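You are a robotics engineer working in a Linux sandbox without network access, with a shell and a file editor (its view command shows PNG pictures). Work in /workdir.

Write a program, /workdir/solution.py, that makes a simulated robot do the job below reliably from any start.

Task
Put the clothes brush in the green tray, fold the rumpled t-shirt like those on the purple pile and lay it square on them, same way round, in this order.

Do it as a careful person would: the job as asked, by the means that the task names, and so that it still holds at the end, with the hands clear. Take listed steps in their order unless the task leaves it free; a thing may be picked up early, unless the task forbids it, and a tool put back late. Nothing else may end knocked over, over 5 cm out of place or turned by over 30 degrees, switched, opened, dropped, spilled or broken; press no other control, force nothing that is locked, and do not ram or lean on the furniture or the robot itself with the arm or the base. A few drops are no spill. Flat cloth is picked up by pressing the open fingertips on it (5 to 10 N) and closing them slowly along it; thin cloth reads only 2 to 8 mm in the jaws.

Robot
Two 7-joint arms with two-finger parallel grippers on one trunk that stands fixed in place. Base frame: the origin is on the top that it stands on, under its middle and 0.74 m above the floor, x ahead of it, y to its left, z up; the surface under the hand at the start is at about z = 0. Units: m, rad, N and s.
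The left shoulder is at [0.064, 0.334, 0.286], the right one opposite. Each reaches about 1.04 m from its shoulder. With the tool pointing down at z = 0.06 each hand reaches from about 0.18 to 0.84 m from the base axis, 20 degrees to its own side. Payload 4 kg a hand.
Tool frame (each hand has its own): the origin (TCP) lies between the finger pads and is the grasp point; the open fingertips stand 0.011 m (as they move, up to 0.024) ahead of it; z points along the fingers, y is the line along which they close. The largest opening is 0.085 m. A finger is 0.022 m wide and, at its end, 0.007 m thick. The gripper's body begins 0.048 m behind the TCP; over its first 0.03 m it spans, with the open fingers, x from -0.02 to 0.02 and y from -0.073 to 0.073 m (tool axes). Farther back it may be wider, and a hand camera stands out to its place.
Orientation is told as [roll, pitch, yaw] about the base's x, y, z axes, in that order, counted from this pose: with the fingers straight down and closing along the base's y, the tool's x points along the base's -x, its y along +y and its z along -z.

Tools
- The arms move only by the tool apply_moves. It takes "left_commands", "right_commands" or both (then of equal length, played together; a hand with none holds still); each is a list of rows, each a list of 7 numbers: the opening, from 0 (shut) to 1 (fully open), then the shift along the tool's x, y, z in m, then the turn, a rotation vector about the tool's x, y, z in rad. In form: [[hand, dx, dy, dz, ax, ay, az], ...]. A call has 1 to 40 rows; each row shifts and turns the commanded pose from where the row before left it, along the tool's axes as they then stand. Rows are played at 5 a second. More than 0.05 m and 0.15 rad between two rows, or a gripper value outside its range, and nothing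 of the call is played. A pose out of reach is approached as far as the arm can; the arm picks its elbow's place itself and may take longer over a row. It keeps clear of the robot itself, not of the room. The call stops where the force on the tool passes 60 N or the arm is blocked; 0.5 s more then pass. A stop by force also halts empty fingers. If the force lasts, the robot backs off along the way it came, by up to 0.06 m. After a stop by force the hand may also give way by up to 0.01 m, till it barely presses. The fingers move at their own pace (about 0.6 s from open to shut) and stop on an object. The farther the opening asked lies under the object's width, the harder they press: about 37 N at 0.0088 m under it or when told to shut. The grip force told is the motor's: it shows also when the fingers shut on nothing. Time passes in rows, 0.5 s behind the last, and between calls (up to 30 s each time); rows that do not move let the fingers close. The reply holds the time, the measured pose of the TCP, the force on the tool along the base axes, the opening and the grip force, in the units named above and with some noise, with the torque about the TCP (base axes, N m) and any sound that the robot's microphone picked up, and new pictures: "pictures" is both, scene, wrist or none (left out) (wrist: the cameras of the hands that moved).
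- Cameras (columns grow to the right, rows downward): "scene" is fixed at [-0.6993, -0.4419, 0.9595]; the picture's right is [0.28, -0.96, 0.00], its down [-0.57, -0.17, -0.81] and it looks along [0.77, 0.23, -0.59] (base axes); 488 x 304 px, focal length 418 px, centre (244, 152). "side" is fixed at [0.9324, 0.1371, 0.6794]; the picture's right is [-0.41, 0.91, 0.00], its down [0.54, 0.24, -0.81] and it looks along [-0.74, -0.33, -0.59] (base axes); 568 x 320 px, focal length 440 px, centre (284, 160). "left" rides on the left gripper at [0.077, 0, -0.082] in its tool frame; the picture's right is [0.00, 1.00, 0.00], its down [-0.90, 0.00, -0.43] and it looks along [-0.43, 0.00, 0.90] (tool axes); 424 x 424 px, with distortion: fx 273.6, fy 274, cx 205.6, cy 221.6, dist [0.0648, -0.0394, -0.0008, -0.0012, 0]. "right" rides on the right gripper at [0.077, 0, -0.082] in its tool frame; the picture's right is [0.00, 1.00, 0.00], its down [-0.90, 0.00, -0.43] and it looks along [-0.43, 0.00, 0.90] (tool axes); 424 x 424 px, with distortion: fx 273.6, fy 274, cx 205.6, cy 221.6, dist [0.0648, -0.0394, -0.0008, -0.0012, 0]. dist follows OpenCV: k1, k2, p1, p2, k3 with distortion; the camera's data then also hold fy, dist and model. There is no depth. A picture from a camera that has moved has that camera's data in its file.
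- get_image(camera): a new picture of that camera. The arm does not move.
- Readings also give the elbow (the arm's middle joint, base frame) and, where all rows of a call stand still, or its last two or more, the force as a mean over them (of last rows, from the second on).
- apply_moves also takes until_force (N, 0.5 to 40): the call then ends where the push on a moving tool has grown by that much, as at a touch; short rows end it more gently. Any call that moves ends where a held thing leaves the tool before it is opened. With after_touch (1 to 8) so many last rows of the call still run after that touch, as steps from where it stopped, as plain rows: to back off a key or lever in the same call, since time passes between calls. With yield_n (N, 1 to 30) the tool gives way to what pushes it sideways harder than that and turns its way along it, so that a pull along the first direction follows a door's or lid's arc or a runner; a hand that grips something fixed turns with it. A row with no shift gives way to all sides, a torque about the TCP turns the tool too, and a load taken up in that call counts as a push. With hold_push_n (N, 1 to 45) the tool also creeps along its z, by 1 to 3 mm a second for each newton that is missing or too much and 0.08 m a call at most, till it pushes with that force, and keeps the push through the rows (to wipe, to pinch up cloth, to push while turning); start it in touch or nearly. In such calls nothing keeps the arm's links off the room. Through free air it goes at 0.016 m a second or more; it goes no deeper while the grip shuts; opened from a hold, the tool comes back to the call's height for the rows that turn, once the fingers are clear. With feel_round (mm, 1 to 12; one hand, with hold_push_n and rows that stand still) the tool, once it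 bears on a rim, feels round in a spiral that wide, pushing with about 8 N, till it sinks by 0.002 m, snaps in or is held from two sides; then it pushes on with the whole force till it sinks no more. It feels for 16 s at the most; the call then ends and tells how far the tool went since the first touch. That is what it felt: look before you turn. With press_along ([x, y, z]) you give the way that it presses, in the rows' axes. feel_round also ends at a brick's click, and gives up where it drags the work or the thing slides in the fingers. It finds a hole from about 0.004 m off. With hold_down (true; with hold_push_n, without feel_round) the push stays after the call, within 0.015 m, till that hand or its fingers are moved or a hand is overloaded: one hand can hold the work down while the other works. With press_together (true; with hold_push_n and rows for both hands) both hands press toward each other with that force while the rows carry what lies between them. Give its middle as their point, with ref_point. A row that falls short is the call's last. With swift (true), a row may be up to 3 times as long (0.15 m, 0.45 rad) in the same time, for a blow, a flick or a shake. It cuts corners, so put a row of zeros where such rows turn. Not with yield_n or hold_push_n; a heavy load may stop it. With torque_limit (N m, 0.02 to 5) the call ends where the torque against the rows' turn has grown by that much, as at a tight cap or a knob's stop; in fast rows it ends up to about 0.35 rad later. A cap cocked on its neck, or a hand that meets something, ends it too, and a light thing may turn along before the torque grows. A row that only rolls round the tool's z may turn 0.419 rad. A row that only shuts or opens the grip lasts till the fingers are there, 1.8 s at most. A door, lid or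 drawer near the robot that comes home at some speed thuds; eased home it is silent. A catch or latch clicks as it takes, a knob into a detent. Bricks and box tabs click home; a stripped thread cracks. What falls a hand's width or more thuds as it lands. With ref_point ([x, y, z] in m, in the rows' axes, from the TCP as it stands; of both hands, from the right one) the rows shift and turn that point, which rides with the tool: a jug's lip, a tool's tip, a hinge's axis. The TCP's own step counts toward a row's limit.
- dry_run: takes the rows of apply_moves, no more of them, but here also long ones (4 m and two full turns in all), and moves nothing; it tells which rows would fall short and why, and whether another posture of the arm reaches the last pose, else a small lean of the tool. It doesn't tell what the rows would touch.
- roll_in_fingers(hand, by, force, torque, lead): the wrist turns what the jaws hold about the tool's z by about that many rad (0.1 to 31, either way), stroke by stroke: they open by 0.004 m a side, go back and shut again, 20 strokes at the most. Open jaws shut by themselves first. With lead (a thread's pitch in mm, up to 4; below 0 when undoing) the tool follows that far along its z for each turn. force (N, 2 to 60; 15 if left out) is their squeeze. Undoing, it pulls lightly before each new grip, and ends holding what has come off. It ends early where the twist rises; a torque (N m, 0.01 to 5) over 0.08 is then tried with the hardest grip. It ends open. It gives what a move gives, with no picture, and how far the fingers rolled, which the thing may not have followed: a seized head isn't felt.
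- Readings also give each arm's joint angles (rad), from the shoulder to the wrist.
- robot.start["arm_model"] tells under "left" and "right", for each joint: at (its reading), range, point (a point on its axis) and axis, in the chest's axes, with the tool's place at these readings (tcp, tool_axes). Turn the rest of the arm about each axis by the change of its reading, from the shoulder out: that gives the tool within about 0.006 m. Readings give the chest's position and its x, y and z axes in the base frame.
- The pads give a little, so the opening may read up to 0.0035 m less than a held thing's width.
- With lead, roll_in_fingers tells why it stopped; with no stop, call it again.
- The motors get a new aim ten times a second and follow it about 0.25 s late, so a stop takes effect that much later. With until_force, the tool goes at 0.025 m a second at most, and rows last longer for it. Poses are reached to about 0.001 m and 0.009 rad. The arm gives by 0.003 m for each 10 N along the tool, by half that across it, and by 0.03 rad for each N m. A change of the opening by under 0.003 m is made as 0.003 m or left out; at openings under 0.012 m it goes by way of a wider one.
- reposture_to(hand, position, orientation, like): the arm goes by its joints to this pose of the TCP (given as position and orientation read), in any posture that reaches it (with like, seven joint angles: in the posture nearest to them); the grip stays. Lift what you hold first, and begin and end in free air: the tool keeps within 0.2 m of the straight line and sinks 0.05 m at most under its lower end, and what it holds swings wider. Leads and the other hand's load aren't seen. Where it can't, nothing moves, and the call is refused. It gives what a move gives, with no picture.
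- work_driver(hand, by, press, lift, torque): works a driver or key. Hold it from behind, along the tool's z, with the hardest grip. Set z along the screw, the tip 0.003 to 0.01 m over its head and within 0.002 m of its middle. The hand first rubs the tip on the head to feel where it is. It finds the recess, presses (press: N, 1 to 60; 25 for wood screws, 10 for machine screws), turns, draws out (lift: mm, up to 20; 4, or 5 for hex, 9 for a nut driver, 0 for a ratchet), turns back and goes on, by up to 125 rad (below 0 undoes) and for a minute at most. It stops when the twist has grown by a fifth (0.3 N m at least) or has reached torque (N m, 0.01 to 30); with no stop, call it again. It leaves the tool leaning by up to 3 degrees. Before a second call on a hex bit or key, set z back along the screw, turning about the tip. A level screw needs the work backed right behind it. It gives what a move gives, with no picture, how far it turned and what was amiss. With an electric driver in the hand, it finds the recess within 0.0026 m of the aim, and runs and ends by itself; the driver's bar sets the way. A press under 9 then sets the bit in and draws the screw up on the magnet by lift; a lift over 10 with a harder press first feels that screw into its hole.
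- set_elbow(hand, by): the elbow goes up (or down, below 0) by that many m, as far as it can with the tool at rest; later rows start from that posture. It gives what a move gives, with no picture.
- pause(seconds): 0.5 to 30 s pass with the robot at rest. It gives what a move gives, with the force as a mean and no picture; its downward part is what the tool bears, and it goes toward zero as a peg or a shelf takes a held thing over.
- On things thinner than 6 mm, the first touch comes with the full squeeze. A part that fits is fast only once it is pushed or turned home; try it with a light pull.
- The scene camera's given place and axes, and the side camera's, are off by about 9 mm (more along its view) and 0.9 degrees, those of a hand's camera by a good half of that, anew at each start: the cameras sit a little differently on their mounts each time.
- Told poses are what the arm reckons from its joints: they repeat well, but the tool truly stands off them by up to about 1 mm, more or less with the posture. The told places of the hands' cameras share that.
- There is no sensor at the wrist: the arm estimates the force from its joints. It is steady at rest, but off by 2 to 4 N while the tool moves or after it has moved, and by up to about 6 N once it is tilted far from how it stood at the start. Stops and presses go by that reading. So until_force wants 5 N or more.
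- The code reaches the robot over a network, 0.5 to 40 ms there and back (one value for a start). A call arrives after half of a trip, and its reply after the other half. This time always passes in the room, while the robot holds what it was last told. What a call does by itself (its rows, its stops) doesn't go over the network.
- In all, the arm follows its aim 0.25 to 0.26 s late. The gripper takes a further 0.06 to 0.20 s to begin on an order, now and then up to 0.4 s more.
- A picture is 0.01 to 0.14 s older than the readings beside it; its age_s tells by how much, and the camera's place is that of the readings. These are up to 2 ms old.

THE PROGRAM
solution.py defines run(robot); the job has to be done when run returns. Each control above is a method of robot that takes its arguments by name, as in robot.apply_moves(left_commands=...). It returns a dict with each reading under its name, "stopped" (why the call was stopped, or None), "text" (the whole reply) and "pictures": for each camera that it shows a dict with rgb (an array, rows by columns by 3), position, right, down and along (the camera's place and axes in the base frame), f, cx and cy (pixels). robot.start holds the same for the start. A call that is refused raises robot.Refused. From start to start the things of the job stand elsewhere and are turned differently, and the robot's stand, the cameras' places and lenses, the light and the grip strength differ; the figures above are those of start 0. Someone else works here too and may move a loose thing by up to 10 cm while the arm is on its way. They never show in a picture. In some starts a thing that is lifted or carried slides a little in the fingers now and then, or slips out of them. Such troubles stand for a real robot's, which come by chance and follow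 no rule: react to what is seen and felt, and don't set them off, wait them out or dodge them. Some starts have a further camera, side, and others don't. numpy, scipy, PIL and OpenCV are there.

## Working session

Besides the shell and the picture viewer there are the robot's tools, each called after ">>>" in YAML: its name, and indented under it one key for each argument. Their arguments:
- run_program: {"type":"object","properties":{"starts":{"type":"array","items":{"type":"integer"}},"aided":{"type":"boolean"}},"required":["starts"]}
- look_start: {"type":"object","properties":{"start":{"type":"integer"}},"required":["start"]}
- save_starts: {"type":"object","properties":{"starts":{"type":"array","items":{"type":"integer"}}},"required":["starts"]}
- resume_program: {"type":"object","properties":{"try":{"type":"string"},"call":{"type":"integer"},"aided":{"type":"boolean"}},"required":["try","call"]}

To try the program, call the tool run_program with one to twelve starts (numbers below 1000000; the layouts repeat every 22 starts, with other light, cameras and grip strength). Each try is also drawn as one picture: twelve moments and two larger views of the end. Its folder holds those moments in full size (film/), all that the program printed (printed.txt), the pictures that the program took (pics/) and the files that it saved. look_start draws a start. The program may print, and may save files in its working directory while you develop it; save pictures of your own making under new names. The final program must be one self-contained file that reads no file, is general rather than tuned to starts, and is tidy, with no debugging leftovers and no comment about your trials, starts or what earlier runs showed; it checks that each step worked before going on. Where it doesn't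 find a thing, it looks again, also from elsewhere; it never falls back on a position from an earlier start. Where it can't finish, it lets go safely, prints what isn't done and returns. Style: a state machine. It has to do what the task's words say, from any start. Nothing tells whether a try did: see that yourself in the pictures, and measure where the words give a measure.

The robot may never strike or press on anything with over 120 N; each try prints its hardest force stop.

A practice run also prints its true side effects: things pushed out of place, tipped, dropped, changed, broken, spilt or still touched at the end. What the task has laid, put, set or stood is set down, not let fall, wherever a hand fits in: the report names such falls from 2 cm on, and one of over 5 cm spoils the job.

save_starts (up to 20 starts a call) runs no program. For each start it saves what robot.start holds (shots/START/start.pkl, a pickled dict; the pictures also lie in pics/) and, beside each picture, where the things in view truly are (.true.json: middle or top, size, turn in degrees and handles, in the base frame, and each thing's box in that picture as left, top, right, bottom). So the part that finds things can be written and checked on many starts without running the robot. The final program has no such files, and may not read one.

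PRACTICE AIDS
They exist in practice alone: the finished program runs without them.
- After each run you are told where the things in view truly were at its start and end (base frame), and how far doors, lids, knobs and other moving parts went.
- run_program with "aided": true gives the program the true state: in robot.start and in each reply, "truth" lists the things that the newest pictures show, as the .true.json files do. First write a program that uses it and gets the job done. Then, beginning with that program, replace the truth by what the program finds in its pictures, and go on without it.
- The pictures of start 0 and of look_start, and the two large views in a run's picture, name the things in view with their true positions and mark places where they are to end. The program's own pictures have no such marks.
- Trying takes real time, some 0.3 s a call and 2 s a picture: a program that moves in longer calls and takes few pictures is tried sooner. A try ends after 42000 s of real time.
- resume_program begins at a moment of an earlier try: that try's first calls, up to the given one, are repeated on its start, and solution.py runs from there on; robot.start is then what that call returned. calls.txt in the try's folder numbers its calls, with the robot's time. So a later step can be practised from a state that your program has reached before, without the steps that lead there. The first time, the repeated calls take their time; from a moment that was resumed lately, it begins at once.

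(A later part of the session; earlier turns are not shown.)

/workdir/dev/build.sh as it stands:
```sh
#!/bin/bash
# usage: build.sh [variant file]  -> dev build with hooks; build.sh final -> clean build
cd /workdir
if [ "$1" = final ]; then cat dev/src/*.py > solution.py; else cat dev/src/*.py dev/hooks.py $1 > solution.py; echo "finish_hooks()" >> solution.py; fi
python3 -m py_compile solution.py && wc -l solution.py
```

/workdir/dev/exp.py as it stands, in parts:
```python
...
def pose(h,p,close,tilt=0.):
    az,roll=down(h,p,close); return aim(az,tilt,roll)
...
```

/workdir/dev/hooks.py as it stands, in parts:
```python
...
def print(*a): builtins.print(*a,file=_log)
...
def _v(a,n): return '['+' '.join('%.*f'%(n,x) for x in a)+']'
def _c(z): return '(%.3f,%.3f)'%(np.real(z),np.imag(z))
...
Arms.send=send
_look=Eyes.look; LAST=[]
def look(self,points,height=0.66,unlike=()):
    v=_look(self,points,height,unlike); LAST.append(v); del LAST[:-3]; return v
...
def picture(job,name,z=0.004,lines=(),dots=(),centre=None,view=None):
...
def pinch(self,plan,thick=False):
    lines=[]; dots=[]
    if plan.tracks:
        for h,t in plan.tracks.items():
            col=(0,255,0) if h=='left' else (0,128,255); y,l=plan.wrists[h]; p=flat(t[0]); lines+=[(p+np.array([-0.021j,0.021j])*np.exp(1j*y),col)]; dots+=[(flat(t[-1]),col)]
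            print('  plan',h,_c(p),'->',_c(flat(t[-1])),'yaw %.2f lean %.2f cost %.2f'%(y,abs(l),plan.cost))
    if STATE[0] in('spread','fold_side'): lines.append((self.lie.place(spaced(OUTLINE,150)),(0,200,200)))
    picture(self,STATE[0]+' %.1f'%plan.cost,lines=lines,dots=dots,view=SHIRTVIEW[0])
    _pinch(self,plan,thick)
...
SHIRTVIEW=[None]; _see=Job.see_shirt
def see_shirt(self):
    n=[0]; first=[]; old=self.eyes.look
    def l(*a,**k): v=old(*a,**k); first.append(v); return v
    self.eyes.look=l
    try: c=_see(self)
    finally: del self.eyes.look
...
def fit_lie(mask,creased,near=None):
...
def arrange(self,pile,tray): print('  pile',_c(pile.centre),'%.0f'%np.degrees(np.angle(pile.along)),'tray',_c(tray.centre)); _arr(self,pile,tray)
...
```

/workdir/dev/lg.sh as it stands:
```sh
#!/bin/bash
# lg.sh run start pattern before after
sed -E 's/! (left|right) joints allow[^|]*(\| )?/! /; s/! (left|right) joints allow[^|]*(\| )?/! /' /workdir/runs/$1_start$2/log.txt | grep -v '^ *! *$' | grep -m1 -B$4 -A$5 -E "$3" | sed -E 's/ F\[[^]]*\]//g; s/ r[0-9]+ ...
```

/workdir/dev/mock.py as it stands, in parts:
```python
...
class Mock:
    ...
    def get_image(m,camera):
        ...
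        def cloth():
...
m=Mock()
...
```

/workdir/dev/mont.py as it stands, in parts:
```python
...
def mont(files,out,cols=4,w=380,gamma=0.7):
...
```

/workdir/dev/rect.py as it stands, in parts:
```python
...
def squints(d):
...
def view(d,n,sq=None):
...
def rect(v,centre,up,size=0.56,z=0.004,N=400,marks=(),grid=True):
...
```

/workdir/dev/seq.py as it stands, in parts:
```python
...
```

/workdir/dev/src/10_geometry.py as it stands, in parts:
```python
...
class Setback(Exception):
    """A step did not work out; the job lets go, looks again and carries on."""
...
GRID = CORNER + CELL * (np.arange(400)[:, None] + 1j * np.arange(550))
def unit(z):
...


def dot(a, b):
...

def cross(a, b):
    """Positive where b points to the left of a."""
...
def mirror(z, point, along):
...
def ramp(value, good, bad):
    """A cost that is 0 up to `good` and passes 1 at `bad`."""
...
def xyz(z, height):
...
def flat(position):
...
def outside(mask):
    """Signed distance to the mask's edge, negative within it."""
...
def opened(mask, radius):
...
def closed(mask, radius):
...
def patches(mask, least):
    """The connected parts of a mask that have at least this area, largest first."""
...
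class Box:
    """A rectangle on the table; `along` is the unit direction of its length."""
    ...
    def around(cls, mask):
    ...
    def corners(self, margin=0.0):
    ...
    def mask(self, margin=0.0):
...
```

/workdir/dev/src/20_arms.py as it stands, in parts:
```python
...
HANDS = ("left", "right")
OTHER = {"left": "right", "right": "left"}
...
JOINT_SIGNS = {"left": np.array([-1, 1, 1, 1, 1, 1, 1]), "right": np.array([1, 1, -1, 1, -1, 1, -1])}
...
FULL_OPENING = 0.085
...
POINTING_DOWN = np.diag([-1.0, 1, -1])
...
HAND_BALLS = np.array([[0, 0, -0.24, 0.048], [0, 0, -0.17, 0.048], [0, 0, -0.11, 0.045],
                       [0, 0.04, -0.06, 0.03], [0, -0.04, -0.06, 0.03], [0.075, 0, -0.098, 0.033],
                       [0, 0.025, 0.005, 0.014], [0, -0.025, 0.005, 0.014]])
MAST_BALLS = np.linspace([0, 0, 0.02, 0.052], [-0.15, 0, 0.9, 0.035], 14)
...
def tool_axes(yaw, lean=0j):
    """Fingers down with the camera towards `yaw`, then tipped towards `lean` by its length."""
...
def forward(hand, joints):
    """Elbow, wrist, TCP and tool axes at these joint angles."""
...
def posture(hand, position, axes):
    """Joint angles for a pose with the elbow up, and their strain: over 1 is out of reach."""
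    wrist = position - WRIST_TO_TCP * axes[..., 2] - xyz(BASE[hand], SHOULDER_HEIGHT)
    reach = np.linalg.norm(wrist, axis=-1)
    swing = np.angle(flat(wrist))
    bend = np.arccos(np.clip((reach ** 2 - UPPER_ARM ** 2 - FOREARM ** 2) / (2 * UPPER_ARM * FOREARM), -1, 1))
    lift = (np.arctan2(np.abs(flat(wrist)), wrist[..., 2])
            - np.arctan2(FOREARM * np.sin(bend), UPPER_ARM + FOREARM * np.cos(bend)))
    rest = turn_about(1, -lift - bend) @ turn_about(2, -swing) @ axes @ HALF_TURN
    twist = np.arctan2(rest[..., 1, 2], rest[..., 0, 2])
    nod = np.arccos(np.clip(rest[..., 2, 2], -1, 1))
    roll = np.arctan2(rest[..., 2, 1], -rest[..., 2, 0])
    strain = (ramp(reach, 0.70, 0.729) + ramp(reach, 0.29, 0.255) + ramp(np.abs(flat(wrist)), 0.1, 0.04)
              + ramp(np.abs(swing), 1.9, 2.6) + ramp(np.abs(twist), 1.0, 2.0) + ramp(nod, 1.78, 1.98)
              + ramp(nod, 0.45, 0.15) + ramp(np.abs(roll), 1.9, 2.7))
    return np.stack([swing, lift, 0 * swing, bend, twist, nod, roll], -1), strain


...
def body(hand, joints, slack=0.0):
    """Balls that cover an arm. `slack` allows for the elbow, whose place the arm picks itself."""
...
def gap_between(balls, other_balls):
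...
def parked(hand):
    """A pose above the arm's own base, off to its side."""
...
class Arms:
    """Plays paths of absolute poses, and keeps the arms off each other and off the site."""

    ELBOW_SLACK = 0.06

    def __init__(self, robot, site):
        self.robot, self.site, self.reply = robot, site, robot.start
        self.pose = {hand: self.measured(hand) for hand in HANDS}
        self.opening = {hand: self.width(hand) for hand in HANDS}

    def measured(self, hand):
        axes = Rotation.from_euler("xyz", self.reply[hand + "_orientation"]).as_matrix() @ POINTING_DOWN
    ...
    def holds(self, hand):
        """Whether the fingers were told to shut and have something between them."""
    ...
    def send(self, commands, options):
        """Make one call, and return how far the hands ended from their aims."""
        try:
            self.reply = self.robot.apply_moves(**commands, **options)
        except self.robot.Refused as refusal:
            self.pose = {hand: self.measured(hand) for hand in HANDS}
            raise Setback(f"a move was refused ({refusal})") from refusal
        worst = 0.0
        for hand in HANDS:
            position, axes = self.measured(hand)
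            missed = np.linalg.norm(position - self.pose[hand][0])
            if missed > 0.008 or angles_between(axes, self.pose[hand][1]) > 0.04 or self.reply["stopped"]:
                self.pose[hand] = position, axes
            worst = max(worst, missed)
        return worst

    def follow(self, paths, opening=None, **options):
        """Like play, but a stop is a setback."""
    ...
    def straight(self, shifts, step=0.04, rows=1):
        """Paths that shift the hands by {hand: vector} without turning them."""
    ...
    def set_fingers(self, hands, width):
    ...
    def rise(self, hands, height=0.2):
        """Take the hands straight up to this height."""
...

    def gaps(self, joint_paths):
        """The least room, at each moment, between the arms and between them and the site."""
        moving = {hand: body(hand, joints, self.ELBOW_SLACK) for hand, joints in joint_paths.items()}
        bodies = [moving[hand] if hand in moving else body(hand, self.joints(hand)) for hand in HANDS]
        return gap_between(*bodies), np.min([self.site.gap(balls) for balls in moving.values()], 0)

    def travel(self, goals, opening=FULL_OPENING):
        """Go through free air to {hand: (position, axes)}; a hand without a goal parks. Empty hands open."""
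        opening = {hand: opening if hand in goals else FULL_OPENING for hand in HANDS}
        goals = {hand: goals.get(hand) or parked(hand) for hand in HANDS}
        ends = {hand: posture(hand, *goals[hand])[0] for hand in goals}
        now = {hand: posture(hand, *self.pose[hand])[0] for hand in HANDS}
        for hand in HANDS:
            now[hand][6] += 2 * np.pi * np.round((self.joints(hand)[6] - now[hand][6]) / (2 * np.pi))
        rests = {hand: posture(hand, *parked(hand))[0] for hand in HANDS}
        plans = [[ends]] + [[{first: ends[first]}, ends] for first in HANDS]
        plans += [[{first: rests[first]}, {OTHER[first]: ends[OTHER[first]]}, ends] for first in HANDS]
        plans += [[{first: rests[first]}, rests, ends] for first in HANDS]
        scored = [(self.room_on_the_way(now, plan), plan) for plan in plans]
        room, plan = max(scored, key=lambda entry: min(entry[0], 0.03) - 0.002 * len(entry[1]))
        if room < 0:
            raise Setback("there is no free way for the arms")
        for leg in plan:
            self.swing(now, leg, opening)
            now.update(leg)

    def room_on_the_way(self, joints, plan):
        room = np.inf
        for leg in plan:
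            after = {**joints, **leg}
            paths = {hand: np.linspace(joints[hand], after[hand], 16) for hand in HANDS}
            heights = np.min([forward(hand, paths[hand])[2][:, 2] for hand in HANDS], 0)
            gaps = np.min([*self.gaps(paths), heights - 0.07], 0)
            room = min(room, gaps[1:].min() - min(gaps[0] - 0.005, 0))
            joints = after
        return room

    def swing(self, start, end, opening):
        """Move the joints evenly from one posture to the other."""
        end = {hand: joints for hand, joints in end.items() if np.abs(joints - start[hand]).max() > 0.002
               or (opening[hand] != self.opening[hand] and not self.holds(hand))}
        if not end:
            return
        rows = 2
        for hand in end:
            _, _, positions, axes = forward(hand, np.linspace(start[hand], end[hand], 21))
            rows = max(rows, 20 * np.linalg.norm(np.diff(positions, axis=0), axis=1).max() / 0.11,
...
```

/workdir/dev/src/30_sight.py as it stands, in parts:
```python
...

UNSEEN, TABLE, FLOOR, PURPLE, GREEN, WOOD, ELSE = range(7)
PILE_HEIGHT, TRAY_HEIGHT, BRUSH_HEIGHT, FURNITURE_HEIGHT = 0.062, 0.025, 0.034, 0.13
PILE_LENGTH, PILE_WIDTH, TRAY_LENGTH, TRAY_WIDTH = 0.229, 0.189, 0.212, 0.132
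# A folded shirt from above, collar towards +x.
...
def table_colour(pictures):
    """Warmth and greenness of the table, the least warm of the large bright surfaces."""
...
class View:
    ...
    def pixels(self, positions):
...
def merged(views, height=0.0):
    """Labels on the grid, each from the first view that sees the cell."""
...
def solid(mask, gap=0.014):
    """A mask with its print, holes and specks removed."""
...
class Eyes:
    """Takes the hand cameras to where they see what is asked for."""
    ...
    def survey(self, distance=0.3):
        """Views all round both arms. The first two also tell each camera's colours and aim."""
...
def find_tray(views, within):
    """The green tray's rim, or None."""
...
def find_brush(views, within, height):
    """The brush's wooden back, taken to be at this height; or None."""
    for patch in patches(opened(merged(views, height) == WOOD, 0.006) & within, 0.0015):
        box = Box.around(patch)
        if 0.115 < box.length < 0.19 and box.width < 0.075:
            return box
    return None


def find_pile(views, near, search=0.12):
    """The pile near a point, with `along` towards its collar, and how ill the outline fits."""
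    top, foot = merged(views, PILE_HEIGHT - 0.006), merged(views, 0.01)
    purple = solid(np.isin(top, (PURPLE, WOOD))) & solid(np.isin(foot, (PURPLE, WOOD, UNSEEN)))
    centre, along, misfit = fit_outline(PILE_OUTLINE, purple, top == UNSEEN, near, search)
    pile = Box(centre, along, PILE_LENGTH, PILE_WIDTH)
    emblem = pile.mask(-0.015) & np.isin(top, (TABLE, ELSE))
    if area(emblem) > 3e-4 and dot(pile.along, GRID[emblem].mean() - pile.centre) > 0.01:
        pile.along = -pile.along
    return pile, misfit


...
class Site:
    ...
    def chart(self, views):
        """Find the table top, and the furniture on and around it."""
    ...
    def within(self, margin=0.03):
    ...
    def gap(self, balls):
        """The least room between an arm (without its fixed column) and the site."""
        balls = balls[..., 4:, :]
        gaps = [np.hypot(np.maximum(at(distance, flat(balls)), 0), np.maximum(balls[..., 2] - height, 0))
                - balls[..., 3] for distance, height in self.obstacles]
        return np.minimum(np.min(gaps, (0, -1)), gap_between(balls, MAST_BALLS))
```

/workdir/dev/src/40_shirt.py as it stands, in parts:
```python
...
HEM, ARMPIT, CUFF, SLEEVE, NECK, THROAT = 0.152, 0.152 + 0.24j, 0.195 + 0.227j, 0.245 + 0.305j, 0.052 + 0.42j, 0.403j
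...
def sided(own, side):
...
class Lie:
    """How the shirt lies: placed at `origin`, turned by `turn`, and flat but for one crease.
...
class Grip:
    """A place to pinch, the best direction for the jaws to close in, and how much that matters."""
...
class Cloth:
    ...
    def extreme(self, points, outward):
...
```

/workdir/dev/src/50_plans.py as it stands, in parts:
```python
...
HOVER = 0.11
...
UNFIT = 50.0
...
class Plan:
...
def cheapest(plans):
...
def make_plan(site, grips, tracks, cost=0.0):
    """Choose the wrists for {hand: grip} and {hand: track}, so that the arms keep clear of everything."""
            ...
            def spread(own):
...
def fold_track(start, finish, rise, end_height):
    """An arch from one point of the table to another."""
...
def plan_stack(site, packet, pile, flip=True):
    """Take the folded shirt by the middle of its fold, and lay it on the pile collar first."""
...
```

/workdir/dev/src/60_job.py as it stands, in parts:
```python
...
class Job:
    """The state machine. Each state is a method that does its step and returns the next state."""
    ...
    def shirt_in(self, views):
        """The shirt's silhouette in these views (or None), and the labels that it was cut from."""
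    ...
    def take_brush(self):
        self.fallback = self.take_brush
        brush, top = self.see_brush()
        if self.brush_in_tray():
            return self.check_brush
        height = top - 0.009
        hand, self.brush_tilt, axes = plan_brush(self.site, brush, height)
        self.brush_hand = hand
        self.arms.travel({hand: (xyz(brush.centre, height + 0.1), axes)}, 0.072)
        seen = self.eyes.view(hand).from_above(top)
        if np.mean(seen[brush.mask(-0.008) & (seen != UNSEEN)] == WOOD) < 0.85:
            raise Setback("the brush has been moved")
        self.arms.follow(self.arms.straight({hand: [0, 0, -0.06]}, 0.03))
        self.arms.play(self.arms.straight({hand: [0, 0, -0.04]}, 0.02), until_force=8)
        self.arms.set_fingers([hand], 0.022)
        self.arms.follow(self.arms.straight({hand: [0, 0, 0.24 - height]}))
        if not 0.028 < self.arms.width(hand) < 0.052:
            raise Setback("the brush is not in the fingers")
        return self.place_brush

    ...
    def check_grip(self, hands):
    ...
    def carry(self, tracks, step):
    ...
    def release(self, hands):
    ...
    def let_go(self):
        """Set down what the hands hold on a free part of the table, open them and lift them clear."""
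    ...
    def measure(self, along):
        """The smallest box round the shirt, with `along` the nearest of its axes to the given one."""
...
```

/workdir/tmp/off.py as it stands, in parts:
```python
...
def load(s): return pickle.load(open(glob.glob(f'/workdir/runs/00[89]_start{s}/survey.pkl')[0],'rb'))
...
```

View /workdir/tmp/a.png

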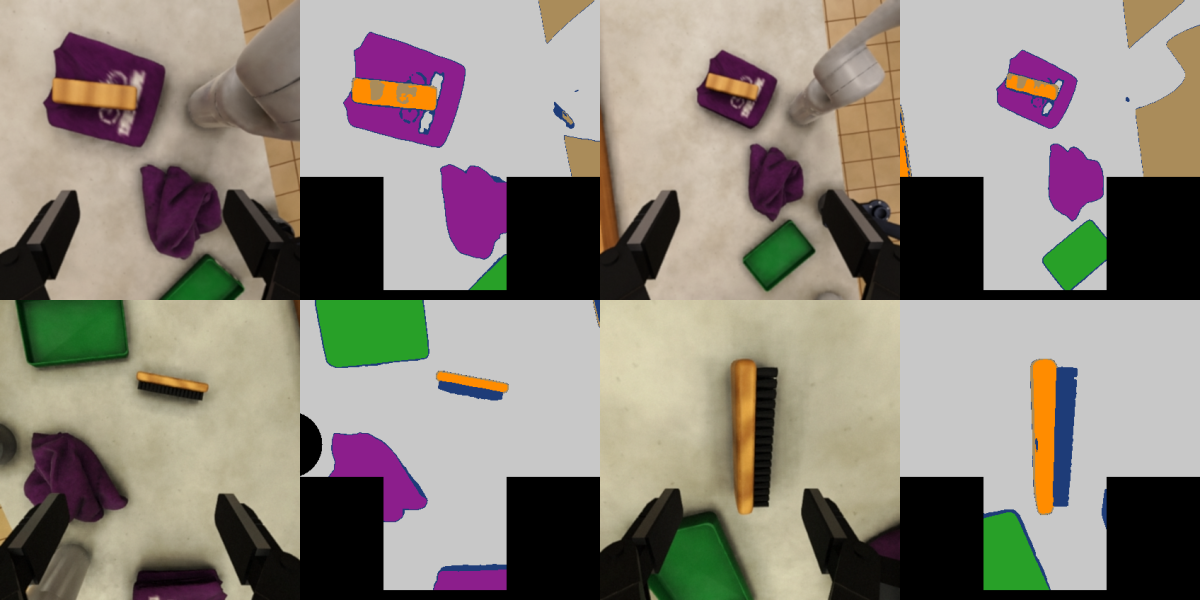

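```bash
cd /workdir
python3 - <<'E'
p='dev/src/20_arms.py'; s=open(p).read()
a=s.index('    def gaps(self, joint_paths):')
s=s[:a]+'''    def travel(self, goals, opening=FULL_OPENING):
        """Go through free air to {hand: (position, axes)}; a hand without a goal parks. Empty hands open."""
        rests = {hand: posture(hand, *parked(hand))[0] for hand in HANDS}
        ends = {hand: posture(hand, *goals[hand])[0] if hand in goals else rests[hand] for hand in HANDS}
        routes = []
        for first, second in OTHER.items():
            last = [(second, ends[second]), (first, ends[first])]
            routes += [last, [(first, rests[first])] + last, [(first, rests[first]), (second, rests[second])] + last]
        room, route = max(((self.room_on_the_way(route), route) for route in routes),
                          key=lambda entry: min(entry[0], 0.03) - 0.002 * len(entry[1]))
        if room < 0:
            raise Setback("there is no free way for the arms")
        for hand, joints in route:
            self.swing(hand, joints)
        exact = {hand: ([position], [axes]) for hand, (position, axes) in goals.items()}
        if exact:
            self.follow(exact, {hand: opening for hand in goals if not self.holds(hand)})

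    def room_on_the_way(self, route):
        """The least room that the arms have if their joints move evenly, one arm at a time."""
        joints, room = {hand: self.joints(hand) for hand in HANDS}, np.inf
        for hand, end in route:
            path, joints[hand] = np.linspace(joints[hand], end, 16), end
            balls = body(hand, path)
            gaps = np.min([gap_between(balls, body(OTHER[hand], joints[OTHER[hand]])), self.site.gap(balls),
                           forward(hand, path)[2][:, 2] - 0.07], 0)
            room = min(room, gaps[1:].min() - min(gaps[0] - 0.005, 0))
        return room

    def swing(self, hand, end):
        """Take one arm to a posture by its joints, in legs that are nearly straight."""
        start = self.joints(hand)
        if np.abs(end - start).max() < 0.05:
            return
        way = forward(hand, np.linspace(start, end, 9))[2]
        bow = np.linalg.norm(way - np.linspace(way[0], way[-1], 9), axis=1).max()
        for joints in np.linspace(start, end, int(np.sqrt(bow / 0.14)) + 2)[1:]:
            position, axes = forward(hand, joints)[2:]
            try:
                self.reply = self.robot.reposture_to(
                    hand=hand, position=position.tolist(), like=(joints * JOINT_SIGNS[hand]).tolist(),
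                    orientation=Rotation.from_matrix(axes @ POINTING_DOWN.T).as_euler("xyz").tolist())
            except self.robot.Refused:
                steps = int(np.abs(joints - self.joints(hand)).sum() / 0.1) + 2
                self.follow({hand: forward(hand, np.linspace(self.joints(hand), joints, steps)[1:])[2:]}, swift=True)
                continue
            self.pose[hand] = position, axes
            if self.note_misses() > 0.025 or self.reply["stopped"]:
                raise Setback(self.reply["stopped"] or "a posture was not reached")

'''
s=s.replace('''            raise Setback(f"a move was refused ({refusal})") from refusal
        worst = 0.0
''','''            raise Setback(f"a move was refused ({refusal})") from refusal
        return self.note_misses()

    def note_misses(self):
        worst = 0.0
''')
s=s.replace("+ ramp(nod, 0.45, 0.15) + ramp(np.abs(roll), 1.9, 2.7))","+ ramp(nod, 0.45, 0.15) + ramp(np.abs(roll), 1.9, 2.7) + ramp(lift, -0.15, -0.6))")
s=s.replace("ELBOW_SLACK = 0.06","ELBOW_SLACK = 0.04")
open(p,'w').write(s)

p='dev/src/30_sight.py'; s=open(p).read()
s=s.replace('''        """The least room between an arm (without its fixed column) and the site."""
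        balls = balls[..., 4:, :]
''','''        """The least room between an arm and the site, the mast or its own fixed column."""
        own = gap_between(balls[..., -len(HAND_BALLS):, :], balls[..., :4, :]) - 0.04
        balls = balls[..., 4:, :]
''').replace("return np.minimum(np.min(gaps, (0, -1)), gap_between(balls, MAST_BALLS))","return np.min([np.min(gaps, (0, -1)), gap_between(balls, MAST_BALLS) - 0.01, own], 0)")
s=s.replace('''    for patch in patches(opened(merged(views, height) == WOOD, 0.006) & within, 0.0015):
        box = Box.around(patch)
        if 0.115 < box.length < 0.19 and box.width < 0.075:
''','''    labels = merged(views, height)
    for patch in patches(opened(closed(np.isin(labels, WOODEN), 0.004), 0.004) & within, 0.0015):
        box = Box.around(patch)
        if 0.115 < box.length < 0.19 and box.width < 0.075 and np.mean(labels[patch] == WOOD) > 0.15:
''')
s=s.replace("= range(7)\n","= range(7)\nWOODEN = (WOOD, FLOOR)  # pale wood has the colour of the floor\n")
s=s.replace("purple = solid(np.isin(top, (PURPLE, WOOD))) & solid(np.isin(foot, (PURPLE, WOOD, UNSEEN)))","purple = solid(np.isin(top, (PURPLE, WOOD)), 0.025) & solid(np.isin(foot, (PURPLE, WOOD, UNSEEN)), 0.025)")
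open(p,'w').write(s)

p='dev/src/60_job.py'; s=open(p).read()
s=s.replace("np.mean(seen[brush.mask(-0.008) & (seen != UNSEEN)] == WOOD) < 0.85","np.isin(seen[brush.mask(-0.004) & (seen != UNSEEN)], WOODEN).mean() < 0.75")
open(p,'w').write(s)

p='dev/mock.py'; s=open(p).read()
s=s.replace("    open={}\n","""    def reposture_to(m,hand,position,orientation,like):
        q=np.array(like)*JOINT_SIGNS[hand]; path=np.linspace(np.array(m.st[hand+'_joint angles'])*JOINT_SIGNS[hand],q,12)
        g=gap_between(body(hand,path),body(OTHER[hand],np.array(m.st[OTHER[hand]+'_joint angles'])*JOINT_SIGNS[OTHER[hand]])).min()
        if g<0.005 or abs(q[6])>3.05: print('BAD reposture',g,q); m.bad+=1
        m.p[hand]=np.array(position); m.R[hand]=Rotation.from_euler('xyz',orientation).as_matrix()@POINTING_DOWN
        m.st.update({hand+'_position':position,hand+'_orientation':orientation,hand+'_joint angles':like,'stopped':None}); m.st['t']+=3; return dict(m.st)
    open={}
""")
open(p,'w').write(s)
p='dev/hooks.py'; s=open(p).read()
s=s.replace("_look=Eyes.look;","""class Spy:
    def __init__(s,r): s.r=r
    def __getattr__(s,k): return getattr(s.r,k)
    def reposture_to(s,**k):
        w=time.time()
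        try: r=s.r.reposture_to(**k)
        except s.r.Refused as e: print('      ! reposture refused',k['hand'],_v(k['position'],2),str(e)[:200]); raise
        print('   t%.1f r%.0f repost'%(r['t'],time.time()-w),k['hand'][0],_v(r[k['hand']+'_position'],3),'dq %.2f'%np.abs(np.array(r[k['hand']+'_joint angles'])-k['like']).max(),r['stopped'] or ''); return r
_init=Job.__init__
def __init__(self,robot): _init(self,Spy(robot))
Job.__init__=__init__
RUN=int((re.findall(r'runs/(\\d+)_',os.getcwd()) or ['0'])[-1])
_look=Eyes.look;""")
open(p,'w').write(s)
E
grep -n "get_image" runs/010_start81/calls.txt | awk '$2>175 && $2<190' | tr '\n' ' '; dev/lg.sh 010 70 "== stack" 0 12 200 | tail -6
```

```text
95:95 180.9 s get_image 97:97 185.1 s get_image 98:98 185.2 s get_image    t293.3 +2.3 n2 until l [0.387, 0.183, 0.032] w42.4 miss 10 stopped in row 2 (left hand): the force on the tool changed by as much as was asked; the commanded pose now lies on the row's line, as far
      ! stopped in row 2 (left hand): the force on the tool changed by as much as was asked; the commanded pose now lies on the row's line, as far along as the tool got
   t300.8 +7.5 n5 l [0.387, 0.183, 0.034] w8.4  
   t309.2 +8.4 n39 l [0.702, 0.309, 0.103] w8.0  
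   t310.3 +1.1 n1 l [0.701, 0.308, 0.102] w42.0  
   t311.2 +0.9 n2 swift l [0.7, 0.307, 0.2] w42.0  
```

```bash
cd /workdir && cat > dev/x_fold.py <<'E'
# fold experiments from a flat state
P=dict(open=0.03,inset=0.011,loss=0.006,frac=0.35,cap=0.06,endh=0.033,sweep=0.03,hopen=0.04,hinset=0.014,hcap=0.06,hendh=0.04,sopen=0.05,sinset=0.012,sz=0.027,steps=4,step=0.025)
FR=[None]; NR=[0]
def rpic(job,name,marks=(),z=0.004,frame=None,view=None):
    v=view or SHIRTVIEW[0]; centre,up=frame or FR[0]; N=400; size=0.56 if frame is None else 0.34
    t=np.linspace(-size/2,size/2,N); fine=centre+up*(-t[:,None]-1j*t[None,:])
    im=cv2.remap(v.picture['rgb'],*v.pixels(xyz(fine,z)),cv2.INTER_CUBIC)[:,:,::-1].copy(); im=(255*(im/255.)**0.6).astype('u1')
    def px(p): q=(p-centre)/up; return int(round((-q.imag/size+.5)*(N-1))),int(round((-q.real/size+.5)*(N-1)))
    for a in np.arange(-6,7)*0.05:
        for b in np.arange(-6,7)*0.05: cv2.circle(im,px(centre+up*complex(a,b)),1,(0,255,255) if b else (255,255,0),-1)
    for m in marks: cv2.circle(im,px(m),3,(0,255,0),1)
    cv2.putText(im,'%d %s'%(RUN,name),(3,392),0,0.5,(255,255,255),1); NR[0]+=1; cv2.imwrite('r_%02d.png'%NR[0],im)
def xpinch(self,plan,opening,z=None):
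    self.pinches+=1; hovers={}
    if plan.cost>=UNFIT: raise SystemError('unfit')
    for hand,(yaw,lean) in plan.wrists.items():
        tips=0.021*np.cos(abs(lean))+0.011*np.sin(abs(lean))+0.002+((z or 0.023)-0.023); hovers[hand]=xyz(flat(plan.tracks[hand][0]),tips+HOVER),tool_axes(yaw,lean)
        print('  plan',hand,_c(flat(plan.tracks[hand][0])),'->',_c(flat(plan.tracks[hand][-1])),'yaw %.2f lean %.2f cost %.2f'%(yaw,abs(lean),plan.cost))
    self.arms.travel(hovers,opening)
    self.arms.follow({h:(hovers[h][0]-np.outer([.03,.06,.085,.095,.103,.11],[0,0,1]),[hovers[h][1]]*6) for h in hovers})
    self.arms.follow(self.arms.straight(dict.fromkeys(hovers,[0,0,0.002]),rows=5),dict.fromkeys(hovers,np.linspace(opening,0,6)[1:]))
    self.check_grip(hovers)
def xfold(self,grips,crease,ridge,opening,cap,endh,name):
    tracks=[]; fw=[]
    for g in grips:
        out=unit(g.point-mirror(g.point,crease,ridge)); depth=dot(out,g.point-crease); way=2*depth-opening/2-P['loss']; fw.append(-out)
        tracks.append(fold_track(g.point,g.point-out*way,min(P['frac']*way,cap),endh))
    ways=[HANDS,HANDS[::-1]] if len(grips)==2 else [[h] for h in HANDS]
    plan=cheapest(make_plan(self.site,dict(zip(hs,grips)),dict(zip(hs,tracks))) for hs in ways)
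    rpic(self,name,[flat(t[k]) for t in tracks for k in(0,-1)])
    xpinch(self,plan,opening); self.carry(plan.tracks,P['step']); hs=list(plan.tracks)
    self.arms.set_fingers(hs,0.024)
    if P['sweep']: self.arms.follow(self.arms.straight(dict.fromkeys(hs,xyz(fw[0]*P['sweep'],0.004)),rows=2))
    self.arms.rise(hs); self.see_shirt()
def edge_point(cloth,near,out,half=0.011):
    pts=cloth.points[(np.abs(cloth.points-near)<0.06)&(np.abs(cross(out,cloth.points-near))<half)]
    return near+out*(dot(out,pts-near).max()+0.002)
def xside(self,side,crease,ridge):
    c,lie=self.cloth,self.lie; out=side*lie.turn; up=1j*lie.turn
    hem=edge_point(c,edge_point(c,lie.spread(side*0.12+0.02j),-up)+0.02*up+0.02*out,out)
    near=c.points[np.abs(c.points-lie.spread(sided(SLEEVE,side)))<0.07]; tip=c.extreme(near,out); tip=edge_point(c,tip-0.008*up,out,0.006)
    xfold(self,[Grip(hem-P['inset']*out,out,6.0),Grip(tip-(P['inset']+0.005)*out,out,6.0)],crease,ridge,P['open'],P['cap'],P['endh'],'side')
def xhalf(self):
    strip=self.measure(1j*self.lie.turn); print('strip %.3f x %.3f'%(strip.length,strip.width)); up=strip.along
    hem=edge_point(self.cloth,strip.centre-up*(strip.length/2-0.02),-up)
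    xfold(self,[Grip(hem+P['hinset']*up,up,6.0)],strip.centre+up*(strip.length/2-0.222),1j*up,P['hopen'],P['hcap'],P['hendh'],'half')
    self.packet=self.measure(up); print('packet %.3f x %.3f'%(self.packet.length,self.packet.width))
def xstack(self):
    global STACK_INSET
    STACK_INSET=P['sinset']; plan=plan_stack(self.site,self.packet,self.site.pile); rpic(self,'stack',[flat(t[0]) for t in plan.tracks.values()])
    xpinch(self,plan,P['sopen'],P['sz']); self.carry(plan.tracks,0.04); self.release(list(plan.tracks))
    pile=self.site.pile; v=self.eyes.look(pile.corners(0.03),0.5); rpic(self,'end',pile.corners(),0.07,(pile.centre,pile.along),v)
def begin(robot):
    job=Job(robot); job.to_do=job.to_do[1:]; views=job.eyes.survey(); job.site.chart(views); w=job.site.within()
    pile,_=find_pile(sorted(views,key=lambda v:abs(flat(v.position)-PILE0)),PILE0,0.02); job.site.arrange(pile,find_tray(views,w))
    job.expected=GRID[job.shirt_in(views)[0]]; return job
def experiment(robot):
    job=begin(robot); job.see_shirt(); job.lie,_=fit_lie(job.cloth.mask,False); lie=job.lie; FR[0]=(lie.spread(0.2j),1j*lie.turn)
    try:
        for side in (-1,1): xside(job,side,lie.spread(side*0.086),lie.turn*unit(1j*0.4+side*0.006))
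        if P['steps']>2: xhalf(job)
        if P['steps']>3: xstack(job)
        else: rpic(job,'last')
    except Setback as e: print('setback',e); job.let_go(); job.see_shirt(); rpic(job,'failed')
run=experiment
PILE0=0.687+0.389j
E
cat dev/x_fold.py > dev/v12.py; cat >> dev/v12.py <<'E'
P.update([{},dict(open=0.04,inset=0.02,cap=0.04,hcap=0.04,sweep=0.04),dict(frac=0.5,cap=0.12,hcap=0.12,sweep=0,sinset=0.02)][RUN%3])
E
dev/build.sh dev/v12.py
```

```text
1742 solution.py
```

>>> resume_program:
  try: "010_start81"
  call: 95

```text
start 81: the program ran to its end; ended at 386 s after 92 calls; force stops 0; side effects: none; picture: runs/012_start81/film.png
truly, at the start (base frame, m): clothes brush middle [0.678, 0.387, 0.079], turned 50.0 degrees; green tray top [0.209, -0.172, 0.004], turned 51.0 degrees; small t-shirt middle [0.348, 0.197, 0.026], its own corners (two of the hem, then the upper outer ends) [[0.342, 0.215, 0.001], [0.316, 0.154, 0.001], [0.299, 0.115, 0.005], [0.368, 0.294, 0.001]], the middle of its top edge [0.255, 0.129, 0.001], 24% lying open; folded school t-shirt middle [0.687, 0.389, 0.052], turned 38.0 degrees; folded school t-shirt middle [0.694, 0.399, 0.031], turned 39.0 degrees; green tray middle [0.209, -0.172, 0.013], turned 51.0 degrees; folded school t-shirt middle [0.688, 0.401, 0.01], turned 36.0 degrees
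truly, at the end (base frame, m): clothes brush middle [0.212, -0.171, 0.021], turned 51.0 degrees; green tray top [0.209, -0.172, 0.004], turned 51.0 degrees; small t-shirt middle [0.622, 0.468, 0.054], its own corners (two of the hem, then the upper outer ends) [[0.748, 0.396, 0.072], [0.717, 0.526, 0.069], [0.584, 0.492, 0.001], [0.627, 0.491, 0.001]], the middle of its top edge [0.507, 0.432, 0.003], 30% lying open; folded school t-shirt middle [0.687, 0.389, 0.052], turned 38.0 degrees; folded school t-shirt middle [0.694, 0.399, 0.031], turned 39.0 degrees; folded school t-shirt middle [0.688, 0.401, 0.01], turned 36.0 degrees
```

```bash
cd /workdir && cat > dev/rr.py <<'E'
import sys,glob,cv2; sys.path.insert(0,'/workdir/dev')
from mont import mont
w=int(sys.argv[1]); rows=[sorted(glob.glob(f'/workdir/runs/{r}*/r_*.png')) for r in sys.argv[3:]]; sl=eval('slice(%s)'%sys.argv[2]); rows=[r[sl] for r in rows]; n=max(map(len,rows))
import numpy as np
mont([cv2.imread(r[k]) if k<len(r) else np.zeros((400,400,3),'u1') for r in rows for k in range(n)],'/workdir/tmp/a.png',n,w,1)
E
python3 dev/rr.py 320 0,9 012; grep -vE "repost [lr].*dq 0.0. $|squint" runs/012_start81/log.txt | sed -E 's/ dq\[[^]]*\]//g' | cut -c1-150 | grep -v "w8[45]" | head -60
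```

```text
  pile (0.684,0.386) 125 tray (0.212,-0.170)
   t234.0 r2 repost r [0.320 -0.027 0.552] dq 0.21 
shirt area 0.1389 box 0.488 x 0.428 print 0.0000 views 1 (0.408,0.190)
  fit False 8.0
  plan right (0.192,0.067) -> (0.289,0.028) yaw 7.45 lean 0.00 cost 0.71
  plan left (0.240,0.360) -> (0.461,0.268) yaw 7.45 lean 0.45 cost 0.71
   t248.6 +1.3 r1 n1 l [0.240 0.359 0.135] F[-1 2 1] w30.4 r [0.193 0.067 0.133] F[1 1 2] w30.0  
   t250.3 +1.7 r8 n6 l [0.240 0.359 0.028] F[1 -0 11] w30.4 r [0.192 0.068 0.025] F[-2 -1 7] w30.4  
   t252.9 +2.6 r34 n5 l [0.240 0.359 0.029] F[-0 -0 5] w3.1 r [0.193 0.068 0.026] F[1 0 6] w2.7  
   t255.8 +2.9 r40 n12 l [0.462 0.268 0.034] F[1 2 4] w3.1 r [0.289 0.028 0.033] F[1 2 4] w2.7  
   t256.9 +1.1 r15 n1 l [0.462 0.268 0.033] F[1 1 2] w24.2 r [0.288 0.028 0.032] F[0 1 2] w24.2  
   t257.9 +1.0 r12 n2 l [0.489 0.257 0.037] F[1 0 2] w24.2 r [0.316 0.016 0.036] F[0 1 1] w24.2  
   t259.0 +1.1 r9 n3 swift l [0.489 0.257 0.200] F[3 2 2] w24.2 r [0.316 0.016 0.200] F[1 0 1] w24.2  
shirt area 0.1029 box 0.431 x 0.336 print 0.0000 views 1 (0.444,0.173)
  plan right (0.437,-0.038) -> (0.399,-0.021) yaw 1.16 lean 0.00 cost 0.00
  plan left (0.654,0.192) -> (0.426,0.294) yaw 1.16 lean 0.00 cost 0.00
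   t279.3 +1.5 r1 n1 l [0.654 0.192 0.133] F[2 3 1] w30.0 r [0.437 -0.038 0.133] F[1 1 2] w30.0  
   t281.1 +1.8 r8 n6 l [0.654 0.192 0.026] F[-0 3 5] w30.4 r [0.438 -0.038 0.026] F[-1 -0 8] w30.4  
   t283.9 +2.8 r37 n5 l [0.654 0.192 0.027] F[1 2 4] w3.1 r [0.438 -0.037 0.026] F[-0 1 6] w3.1  
   t286.9 +3.0 r78 n12 l [0.426 0.294 0.034] F[3 1 5] w3.1 r [0.399 -0.021 0.033] F[0 -0 3] w3.1  
   t288.7 +1.8 r28 n1 l [0.426 0.294 0.033] F[1 3 2] w24.2 r [0.399 -0.021 0.033] F[-0 0 2] w24.2  
   t289.7 +1.0 r10 n2 l [0.399 0.306 0.037] F[2 -0 4] w24.6 r [0.371 -0.009 0.037] F[0 -0 0] w24.2  
   t290.8 +1.1 r9 n3 swift l [0.399 0.307 0.201] F[1 2 1] w24.6 r [0.371 -0.008 0.200] F[0 0 0] w24.2  
shirt area 0.0720 box 0.435 x 0.184 print 0.0000 views 1 (0.409,0.181)
strip 0.435 x 0.184
  plan right (0.325,-0.005) -> (0.474,0.331) yaw 2.72 lean 0.00 cost 0.00
   t315.2 +1.2 r1 n1 r [0.325 -0.005 0.133] F[2 0 2] w40.2  
   t316.9 +1.7 r6 n6 r [0.326 -0.004 0.025] F[-0 -0 9] w41.0  
   t323.9 +7.0 r67 n5 r [0.327 -0.003 0.028] F[1 3 7] w7.4  
   t327.9 +4.0 r42 n17 r [0.474 0.330 0.039] F[-1 -0 2] w3.5  
   t329.1 +1.2 r13 n1 r [0.474 0.330 0.040] F[-0 1 2] w23.8  
   t330.1 +1.0 r11 n2 r [0.486 0.358 0.044] F[-1 0 1] w23.8  
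   t331.2 +1.1 r8 n3 swift r [0.486 0.357 0.200] F[-2 2 0] w23.8  
   t342.6 r3 repost l [0.358 0.186 0.559] dq 0.10 
shirt area 0.0376 box 0.225 x 0.185 print 0.0000 views 1 (0.452,0.277)
packet 0.225 x 0.185
  plan right (0.412,0.187) -> (0.742,0.304) yaw 2.73 lean 0.00 cost 0.31
   t355.9 +1.1 r1 n1 r [0.412 0.187 0.136] F[0 -0 1] w50.7  
   t357.6 +1.7 r12 n6 r [0.413 0.188 0.030] F[0 1 8] w51.1  
   t365.1 +7.5 r98 n5 r [0.413 0.189 0.032] F[0 1 7] w8.6  
   t373.0 +7.9 r69 n36 r [0.742 0.304 0.102] F[-2 2 1] w2.3  
   t374.1 +1.1 r11 n1 r [0.742 0.304 0.101] F[-2 1 0] w42.5  
   t375.0 +0.9 r9 n2 swift r [0.741 0.303 0.199] F[-2 0 -1] w42.5  
```

View /workdir/tmp/a.png

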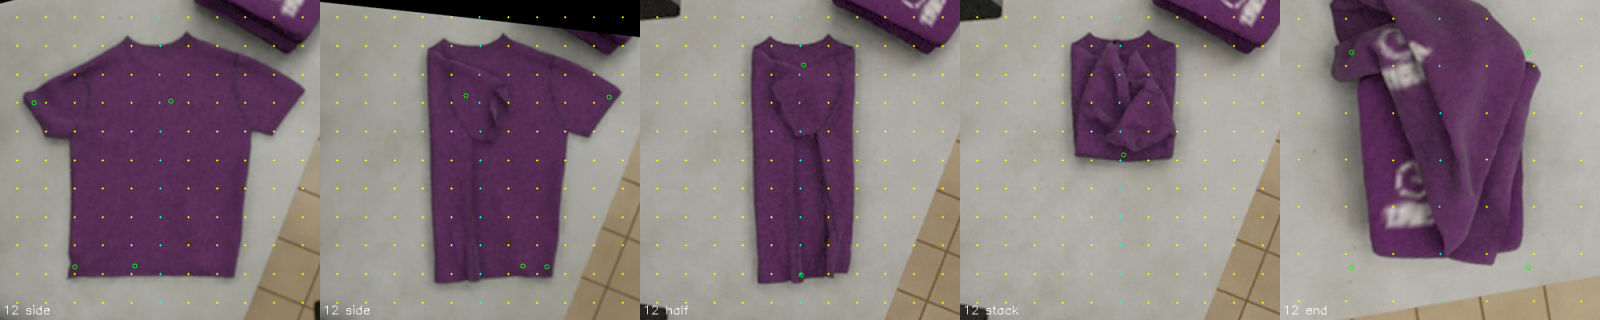

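```bash
cd /workdir && grep get_image runs/012_start81/calls.txt | tail -5 | tr '\n' ' '; ls runs/012_start81/pics | head -8 | tr '\n' ' '; grep squint runs/012_start81/log.txt
cat >> dev/x_fold.py <<'E'
P.update(hands=2,chest=0.2,hx=0.068,film=True,lift=0.26,hold=0.225,pause=1.0)
def xhalf(self):
    strip=self.measure(1j*self.lie.turn); print('strip %.3f x %.3f'%(strip.length,strip.width)); up=strip.along
    c=self.cloth; low=c.points[dot(up,c.points-strip.centre)<-strip.length/2+0.04]; lat=cross(up,low-strip.centre)
    xs=[(lat.min()+lat.max())/2] if P['hands']==1 else [lat.min()+0.014,lat.max()-0.014]
    hems=[edge_point(c,strip.centre-up*(strip.length/2-0.02)+1j*up*x,-up) for x in xs]
    xfold(self,[Grip(h+P['hinset']*up,up,6.0) for h in hems],strip.centre+up*(strip.length/2-P['chest']),1j*up,P['hopen'],P['hcap'],P['hendh'],'half')
    self.packet=self.measure(up); print('packet %.3f x %.3f'%(self.packet.length,self.packet.width))
def film(self,name):
    for cam in('scene','side'):
        p=self.arms.robot.get_image(camera=cam)['pictures'][cam]; h=[h for h in HANDS if self.arms.holds(h)] or self.last_h; self.last_h=h
        o=np.array([p['right'],p['down'],p['along']])@(self.arms.pose[h[0]][0]-[0,0,0.1]-p['position']); u,v=o[:2]/o[2]*p['f']+[p['cx'],p['cy']]; k=0.45*p['f']/o[2]/400
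        im=cv2.warpAffine(p['rgb'][:,:,::-1],np.array([[k,0,u-200*k],[0,k,v-200*k]]),(400,400),flags=cv2.INTER_CUBIC|cv2.WARP_INVERSE_MAP); im=(255*(im/255.)**0.6).astype('u1')
        cv2.putText(im,'%d %s'%(RUN,name),(3,392),0,0.5,(255,255,255),1); NR[0]+=1; cv2.imwrite('f_%s_%02d.png'%(cam,NR[0]),im)
def xstack(self):
    global STACK_INSET
    STACK_INSET=P['sinset']; pile=self.site.pile; plan=plan_stack(self.site,self.packet,pile); rpic(self,'stack',[flat(t[0]) for t in plan.tracks.values()])
    (h,t),=plan.tracks.items(); t=t.copy(); t[:,:2]+=np.minimum(np.arange(len(t))/18,1)[:,None]*xyz(pile.centre-0.108*pile.along-flat(t[-1]),0)[:2]
    xpinch(self,plan,P['sopen'],P['sz'])
    for a,b in((0,7),(6,13),(12,19),(18,28),(27,34),(33,43)):
        self.carry({h:t[a:b]},0.025)
        if a==12: self.arms.follow(self.arms.straight({h:np.zeros(3)},rows=5))
        film(self,str(b))
    self.release([h]); v=self.eyes.look(pile.corners(0.03),0.5); rpic(self,'end',pile.corners(),0.07,(pile.centre,pile.along),v)
def quick(robot,L=15):
    job=Job(robot); job.to_do=job.to_do[1:]; job.site.__dict__.update(SITE); job.site.arrange(Box(0.684+0.386j,np.exp(1j*np.radians(128)),0.229,0.189),Box(0.212-0.170j,np.exp(1j*np.radians(141)),0.212,0.132))
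    job.eyes.white=WHITE; job.eyes.squint=SQ; job.expected=0.41+0.18j+0.15*np.exp(1j*np.arange(7))
    job.lie=Lie(0.3242-0.0047j,0.9232-0.3844j); FR[0]=(job.lie.spread(0.2j),1j*job.lie.turn); return job
def experiment2(robot):
    job=quick(robot); job.see_shirt()
    try:
        if P.get('half',1): xhalf(job)
        else: job.packet=job.measure(1j*job.lie.turn)
        if P['steps']>3: xstack(job)
        else: rpic(job,'last')
    except Setback as e: print('setback',e); job.let_go()
SITE,WHITE,SQ=pickle.load(open('/workdir/tmp/state81.pkl','rb'))
run=experiment2
E
python3 - <<'E'
exec(open('/workdir/dev/rect.py').read())
import pickle
d='/workdir/runs/012_start81'; sq=squints(d); F=[f for f in sorted(glob.glob(d+'/pics/*.json')) if not f.split('/')[-1].startswith('000')][:12]
V=[view(d,int(f.split('/')[-1][:3])) for f in F]; W={h:table_colour([v.picture for v,f in zip(V,F) if h in f]) for h in HANDS}
S=pickle.load(open('/workdir/tmp/sites_plain.pkl','rb'))[15]
pickle.dump((dict(surface=S['surface'],obstacles=[(outside(S['furniture']),0.13)]),W,sq),open('/workdir/tmp/state81.pkl','wb')); print(W,sq)
E
cat dev/x_fold.py > dev/v12.py; cat >> dev/v12.py <<'E'
P.update(sopen=0.04,sinset=0.012,sz=0.026,hopen=0.034,hinset=0.013)
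P.update([dict(hands=1,frac=0.5,hcap=0.17),dict(hands=2,hcap=0.08)][RUN%2])
E
dev/build.sh dev/v12.py
```

```text
130 241.4 s get_image 143 267.8 s get_image 158 302.5 s get_image 173 343.4 s get_image 187 386.4 s get_image 119_left.json 119_left.png 123_left.json 123_left.png 124_right.json 124_right.png 129_left.json 129_left.png squint (4.814,-1.001)
squint (-1.896,1.578)
{'left': (np.float32(0.08768235), np.float32(0.051952787)), 'right': (np.float32(0.10198775), np.float32(0.09185594))} {'left': (0.004814-0.001001j), 'right': (-0.001896+0.001578j)}
1781 solution.py
```

>>> resume_program:
  try: "012_start81"
  call: 158

```text
start 81: the program crashed; ended at 305 s after 3 calls; force stops 0; side effects: none; picture: runs/013_start81/film.png
truly, at the start (base frame, m): clothes brush middle [0.678, 0.387, 0.079], turned 50.0 degrees; green tray top [0.209, -0.172, 0.004], turned 51.0 degrees; small t-shirt middle [0.348, 0.197, 0.026], its own corners (two of the hem, then the upper outer ends) [[0.342, 0.215, 0.001], [0.316, 0.154, 0.001], [0.299, 0.115, 0.005], [0.368, 0.294, 0.001]], the middle of its top edge [0.255, 0.129, 0.001], 24% lying open; folded school t-shirt middle [0.687, 0.389, 0.052], turned 38.0 degrees; folded school t-shirt middle [0.694, 0.399, 0.031], turned 39.0 degrees; green tray middle [0.209, -0.172, 0.013], turned 51.0 degrees; folded school t-shirt middle [0.688, 0.401, 0.01], turned 36.0 degrees
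truly, at the end (base frame, m): clothes brush middle [0.212, -0.171, 0.021], turned 51.0 degrees; green tray top [0.209, -0.172, 0.004], turned 51.0 degrees; small t-shirt middle [0.412, 0.19, 0.008], its own corners (two of the hem, then the upper outer ends) [[0.377, -0.022, 0.016], [0.317, -0.013, 0.02], [0.47, 0.284, 0.014], [0.412, 0.318, 0.016]], the middle of its top edge [0.481, 0.369, 0.002], 50% lying open
Traceback (most recent call last):
  File "solution.py", line 1772, in experiment2
    if P.get('half',1): xhalf(job)
                        ~~~~~^^^^^
  File "solution.py", line 1747, in xhalf
    xfold(self,[Grip(h+P['hinset']*up,up,6.0) for h in hems],strip.centre+up*(strip.length/2-P['chest']),1j*up,P['hopen'],P['hcap'],P['hendh'],'half')
    ~~~~~^^^^^^^^^^^^^^^^^^^^^^^^^^^^^^^^^^^^^^^^^^^^^^^^^^^^^^^^^^^^^^^^^^^^^^^^^^^^^^^^^^^^^^^^^^^^^^^^^^^^^^^^^^^^^^^^^^^^^^^^^^^^^^^^^^^^^^^^^^^^^
  File "solution.py", line 1705, in xfold
    xpinch(self,plan,opening); self.carry(plan.tracks,P['step']); hs=list(plan.tracks)
    ~~~~~~^^^^^^^^^^^^^^^^^^^
  File "solution.py", line 1689, in xpinch
    if plan.cost>=UNFIT: raise SystemError('unfit')
                         ^^^^^^^^^^^^^^^^^^^^^^^^^^
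SystemError: unfit
```

>>> resume_program:
  try: "012_start81"
  call: 158

```text
start 81: the program ran to its end; ended at 386 s after 50 calls; force stops 0; side effects: none; picture: runs/014_start81/film.png
truly, at the start (base frame, m): clothes brush middle [0.678, 0.387, 0.079], turned 50.0 degrees; green tray top [0.209, -0.172, 0.004], turned 51.0 degrees; small t-shirt middle [0.348, 0.197, 0.026], its own corners (two of the hem, then the upper outer ends) [[0.342, 0.215, 0.001], [0.316, 0.154, 0.001], [0.299, 0.115, 0.005], [0.368, 0.294, 0.001]], the middle of its top edge [0.255, 0.129, 0.001], 24% lying open; folded school t-shirt middle [0.687, 0.389, 0.052], turned 38.0 degrees; folded school t-shirt middle [0.694, 0.399, 0.031], turned 39.0 degrees; green tray middle [0.209, -0.172, 0.013], turned 51.0 degrees; folded school t-shirt middle [0.688, 0.401, 0.01], turned 36.0 degrees
truly, at the end (base frame, m): clothes brush middle [0.212, -0.171, 0.021], turned 51.0 degrees; green tray top [0.209, -0.172, 0.004], turned 51.0 degrees; small t-shirt middle [0.685, 0.429, 0.086], its own corners (two of the hem, then the upper outer ends) [[0.612, 0.432, 0.066], [0.707, 0.43, 0.064], [0.64, 0.467, 0.076], [0.657, 0.515, 0.068]], the middle of its top edge [0.628, 0.531, 0.068], 26% lying open; folded school t-shirt middle [0.687, 0.389, 0.052], turned 38.0 degrees; folded school t-shirt middle [0.694, 0.399, 0.031], turned 39.0 degrees; folded school t-shirt middle [0.688, 0.401, 0.01], turned 36.0 degrees
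```

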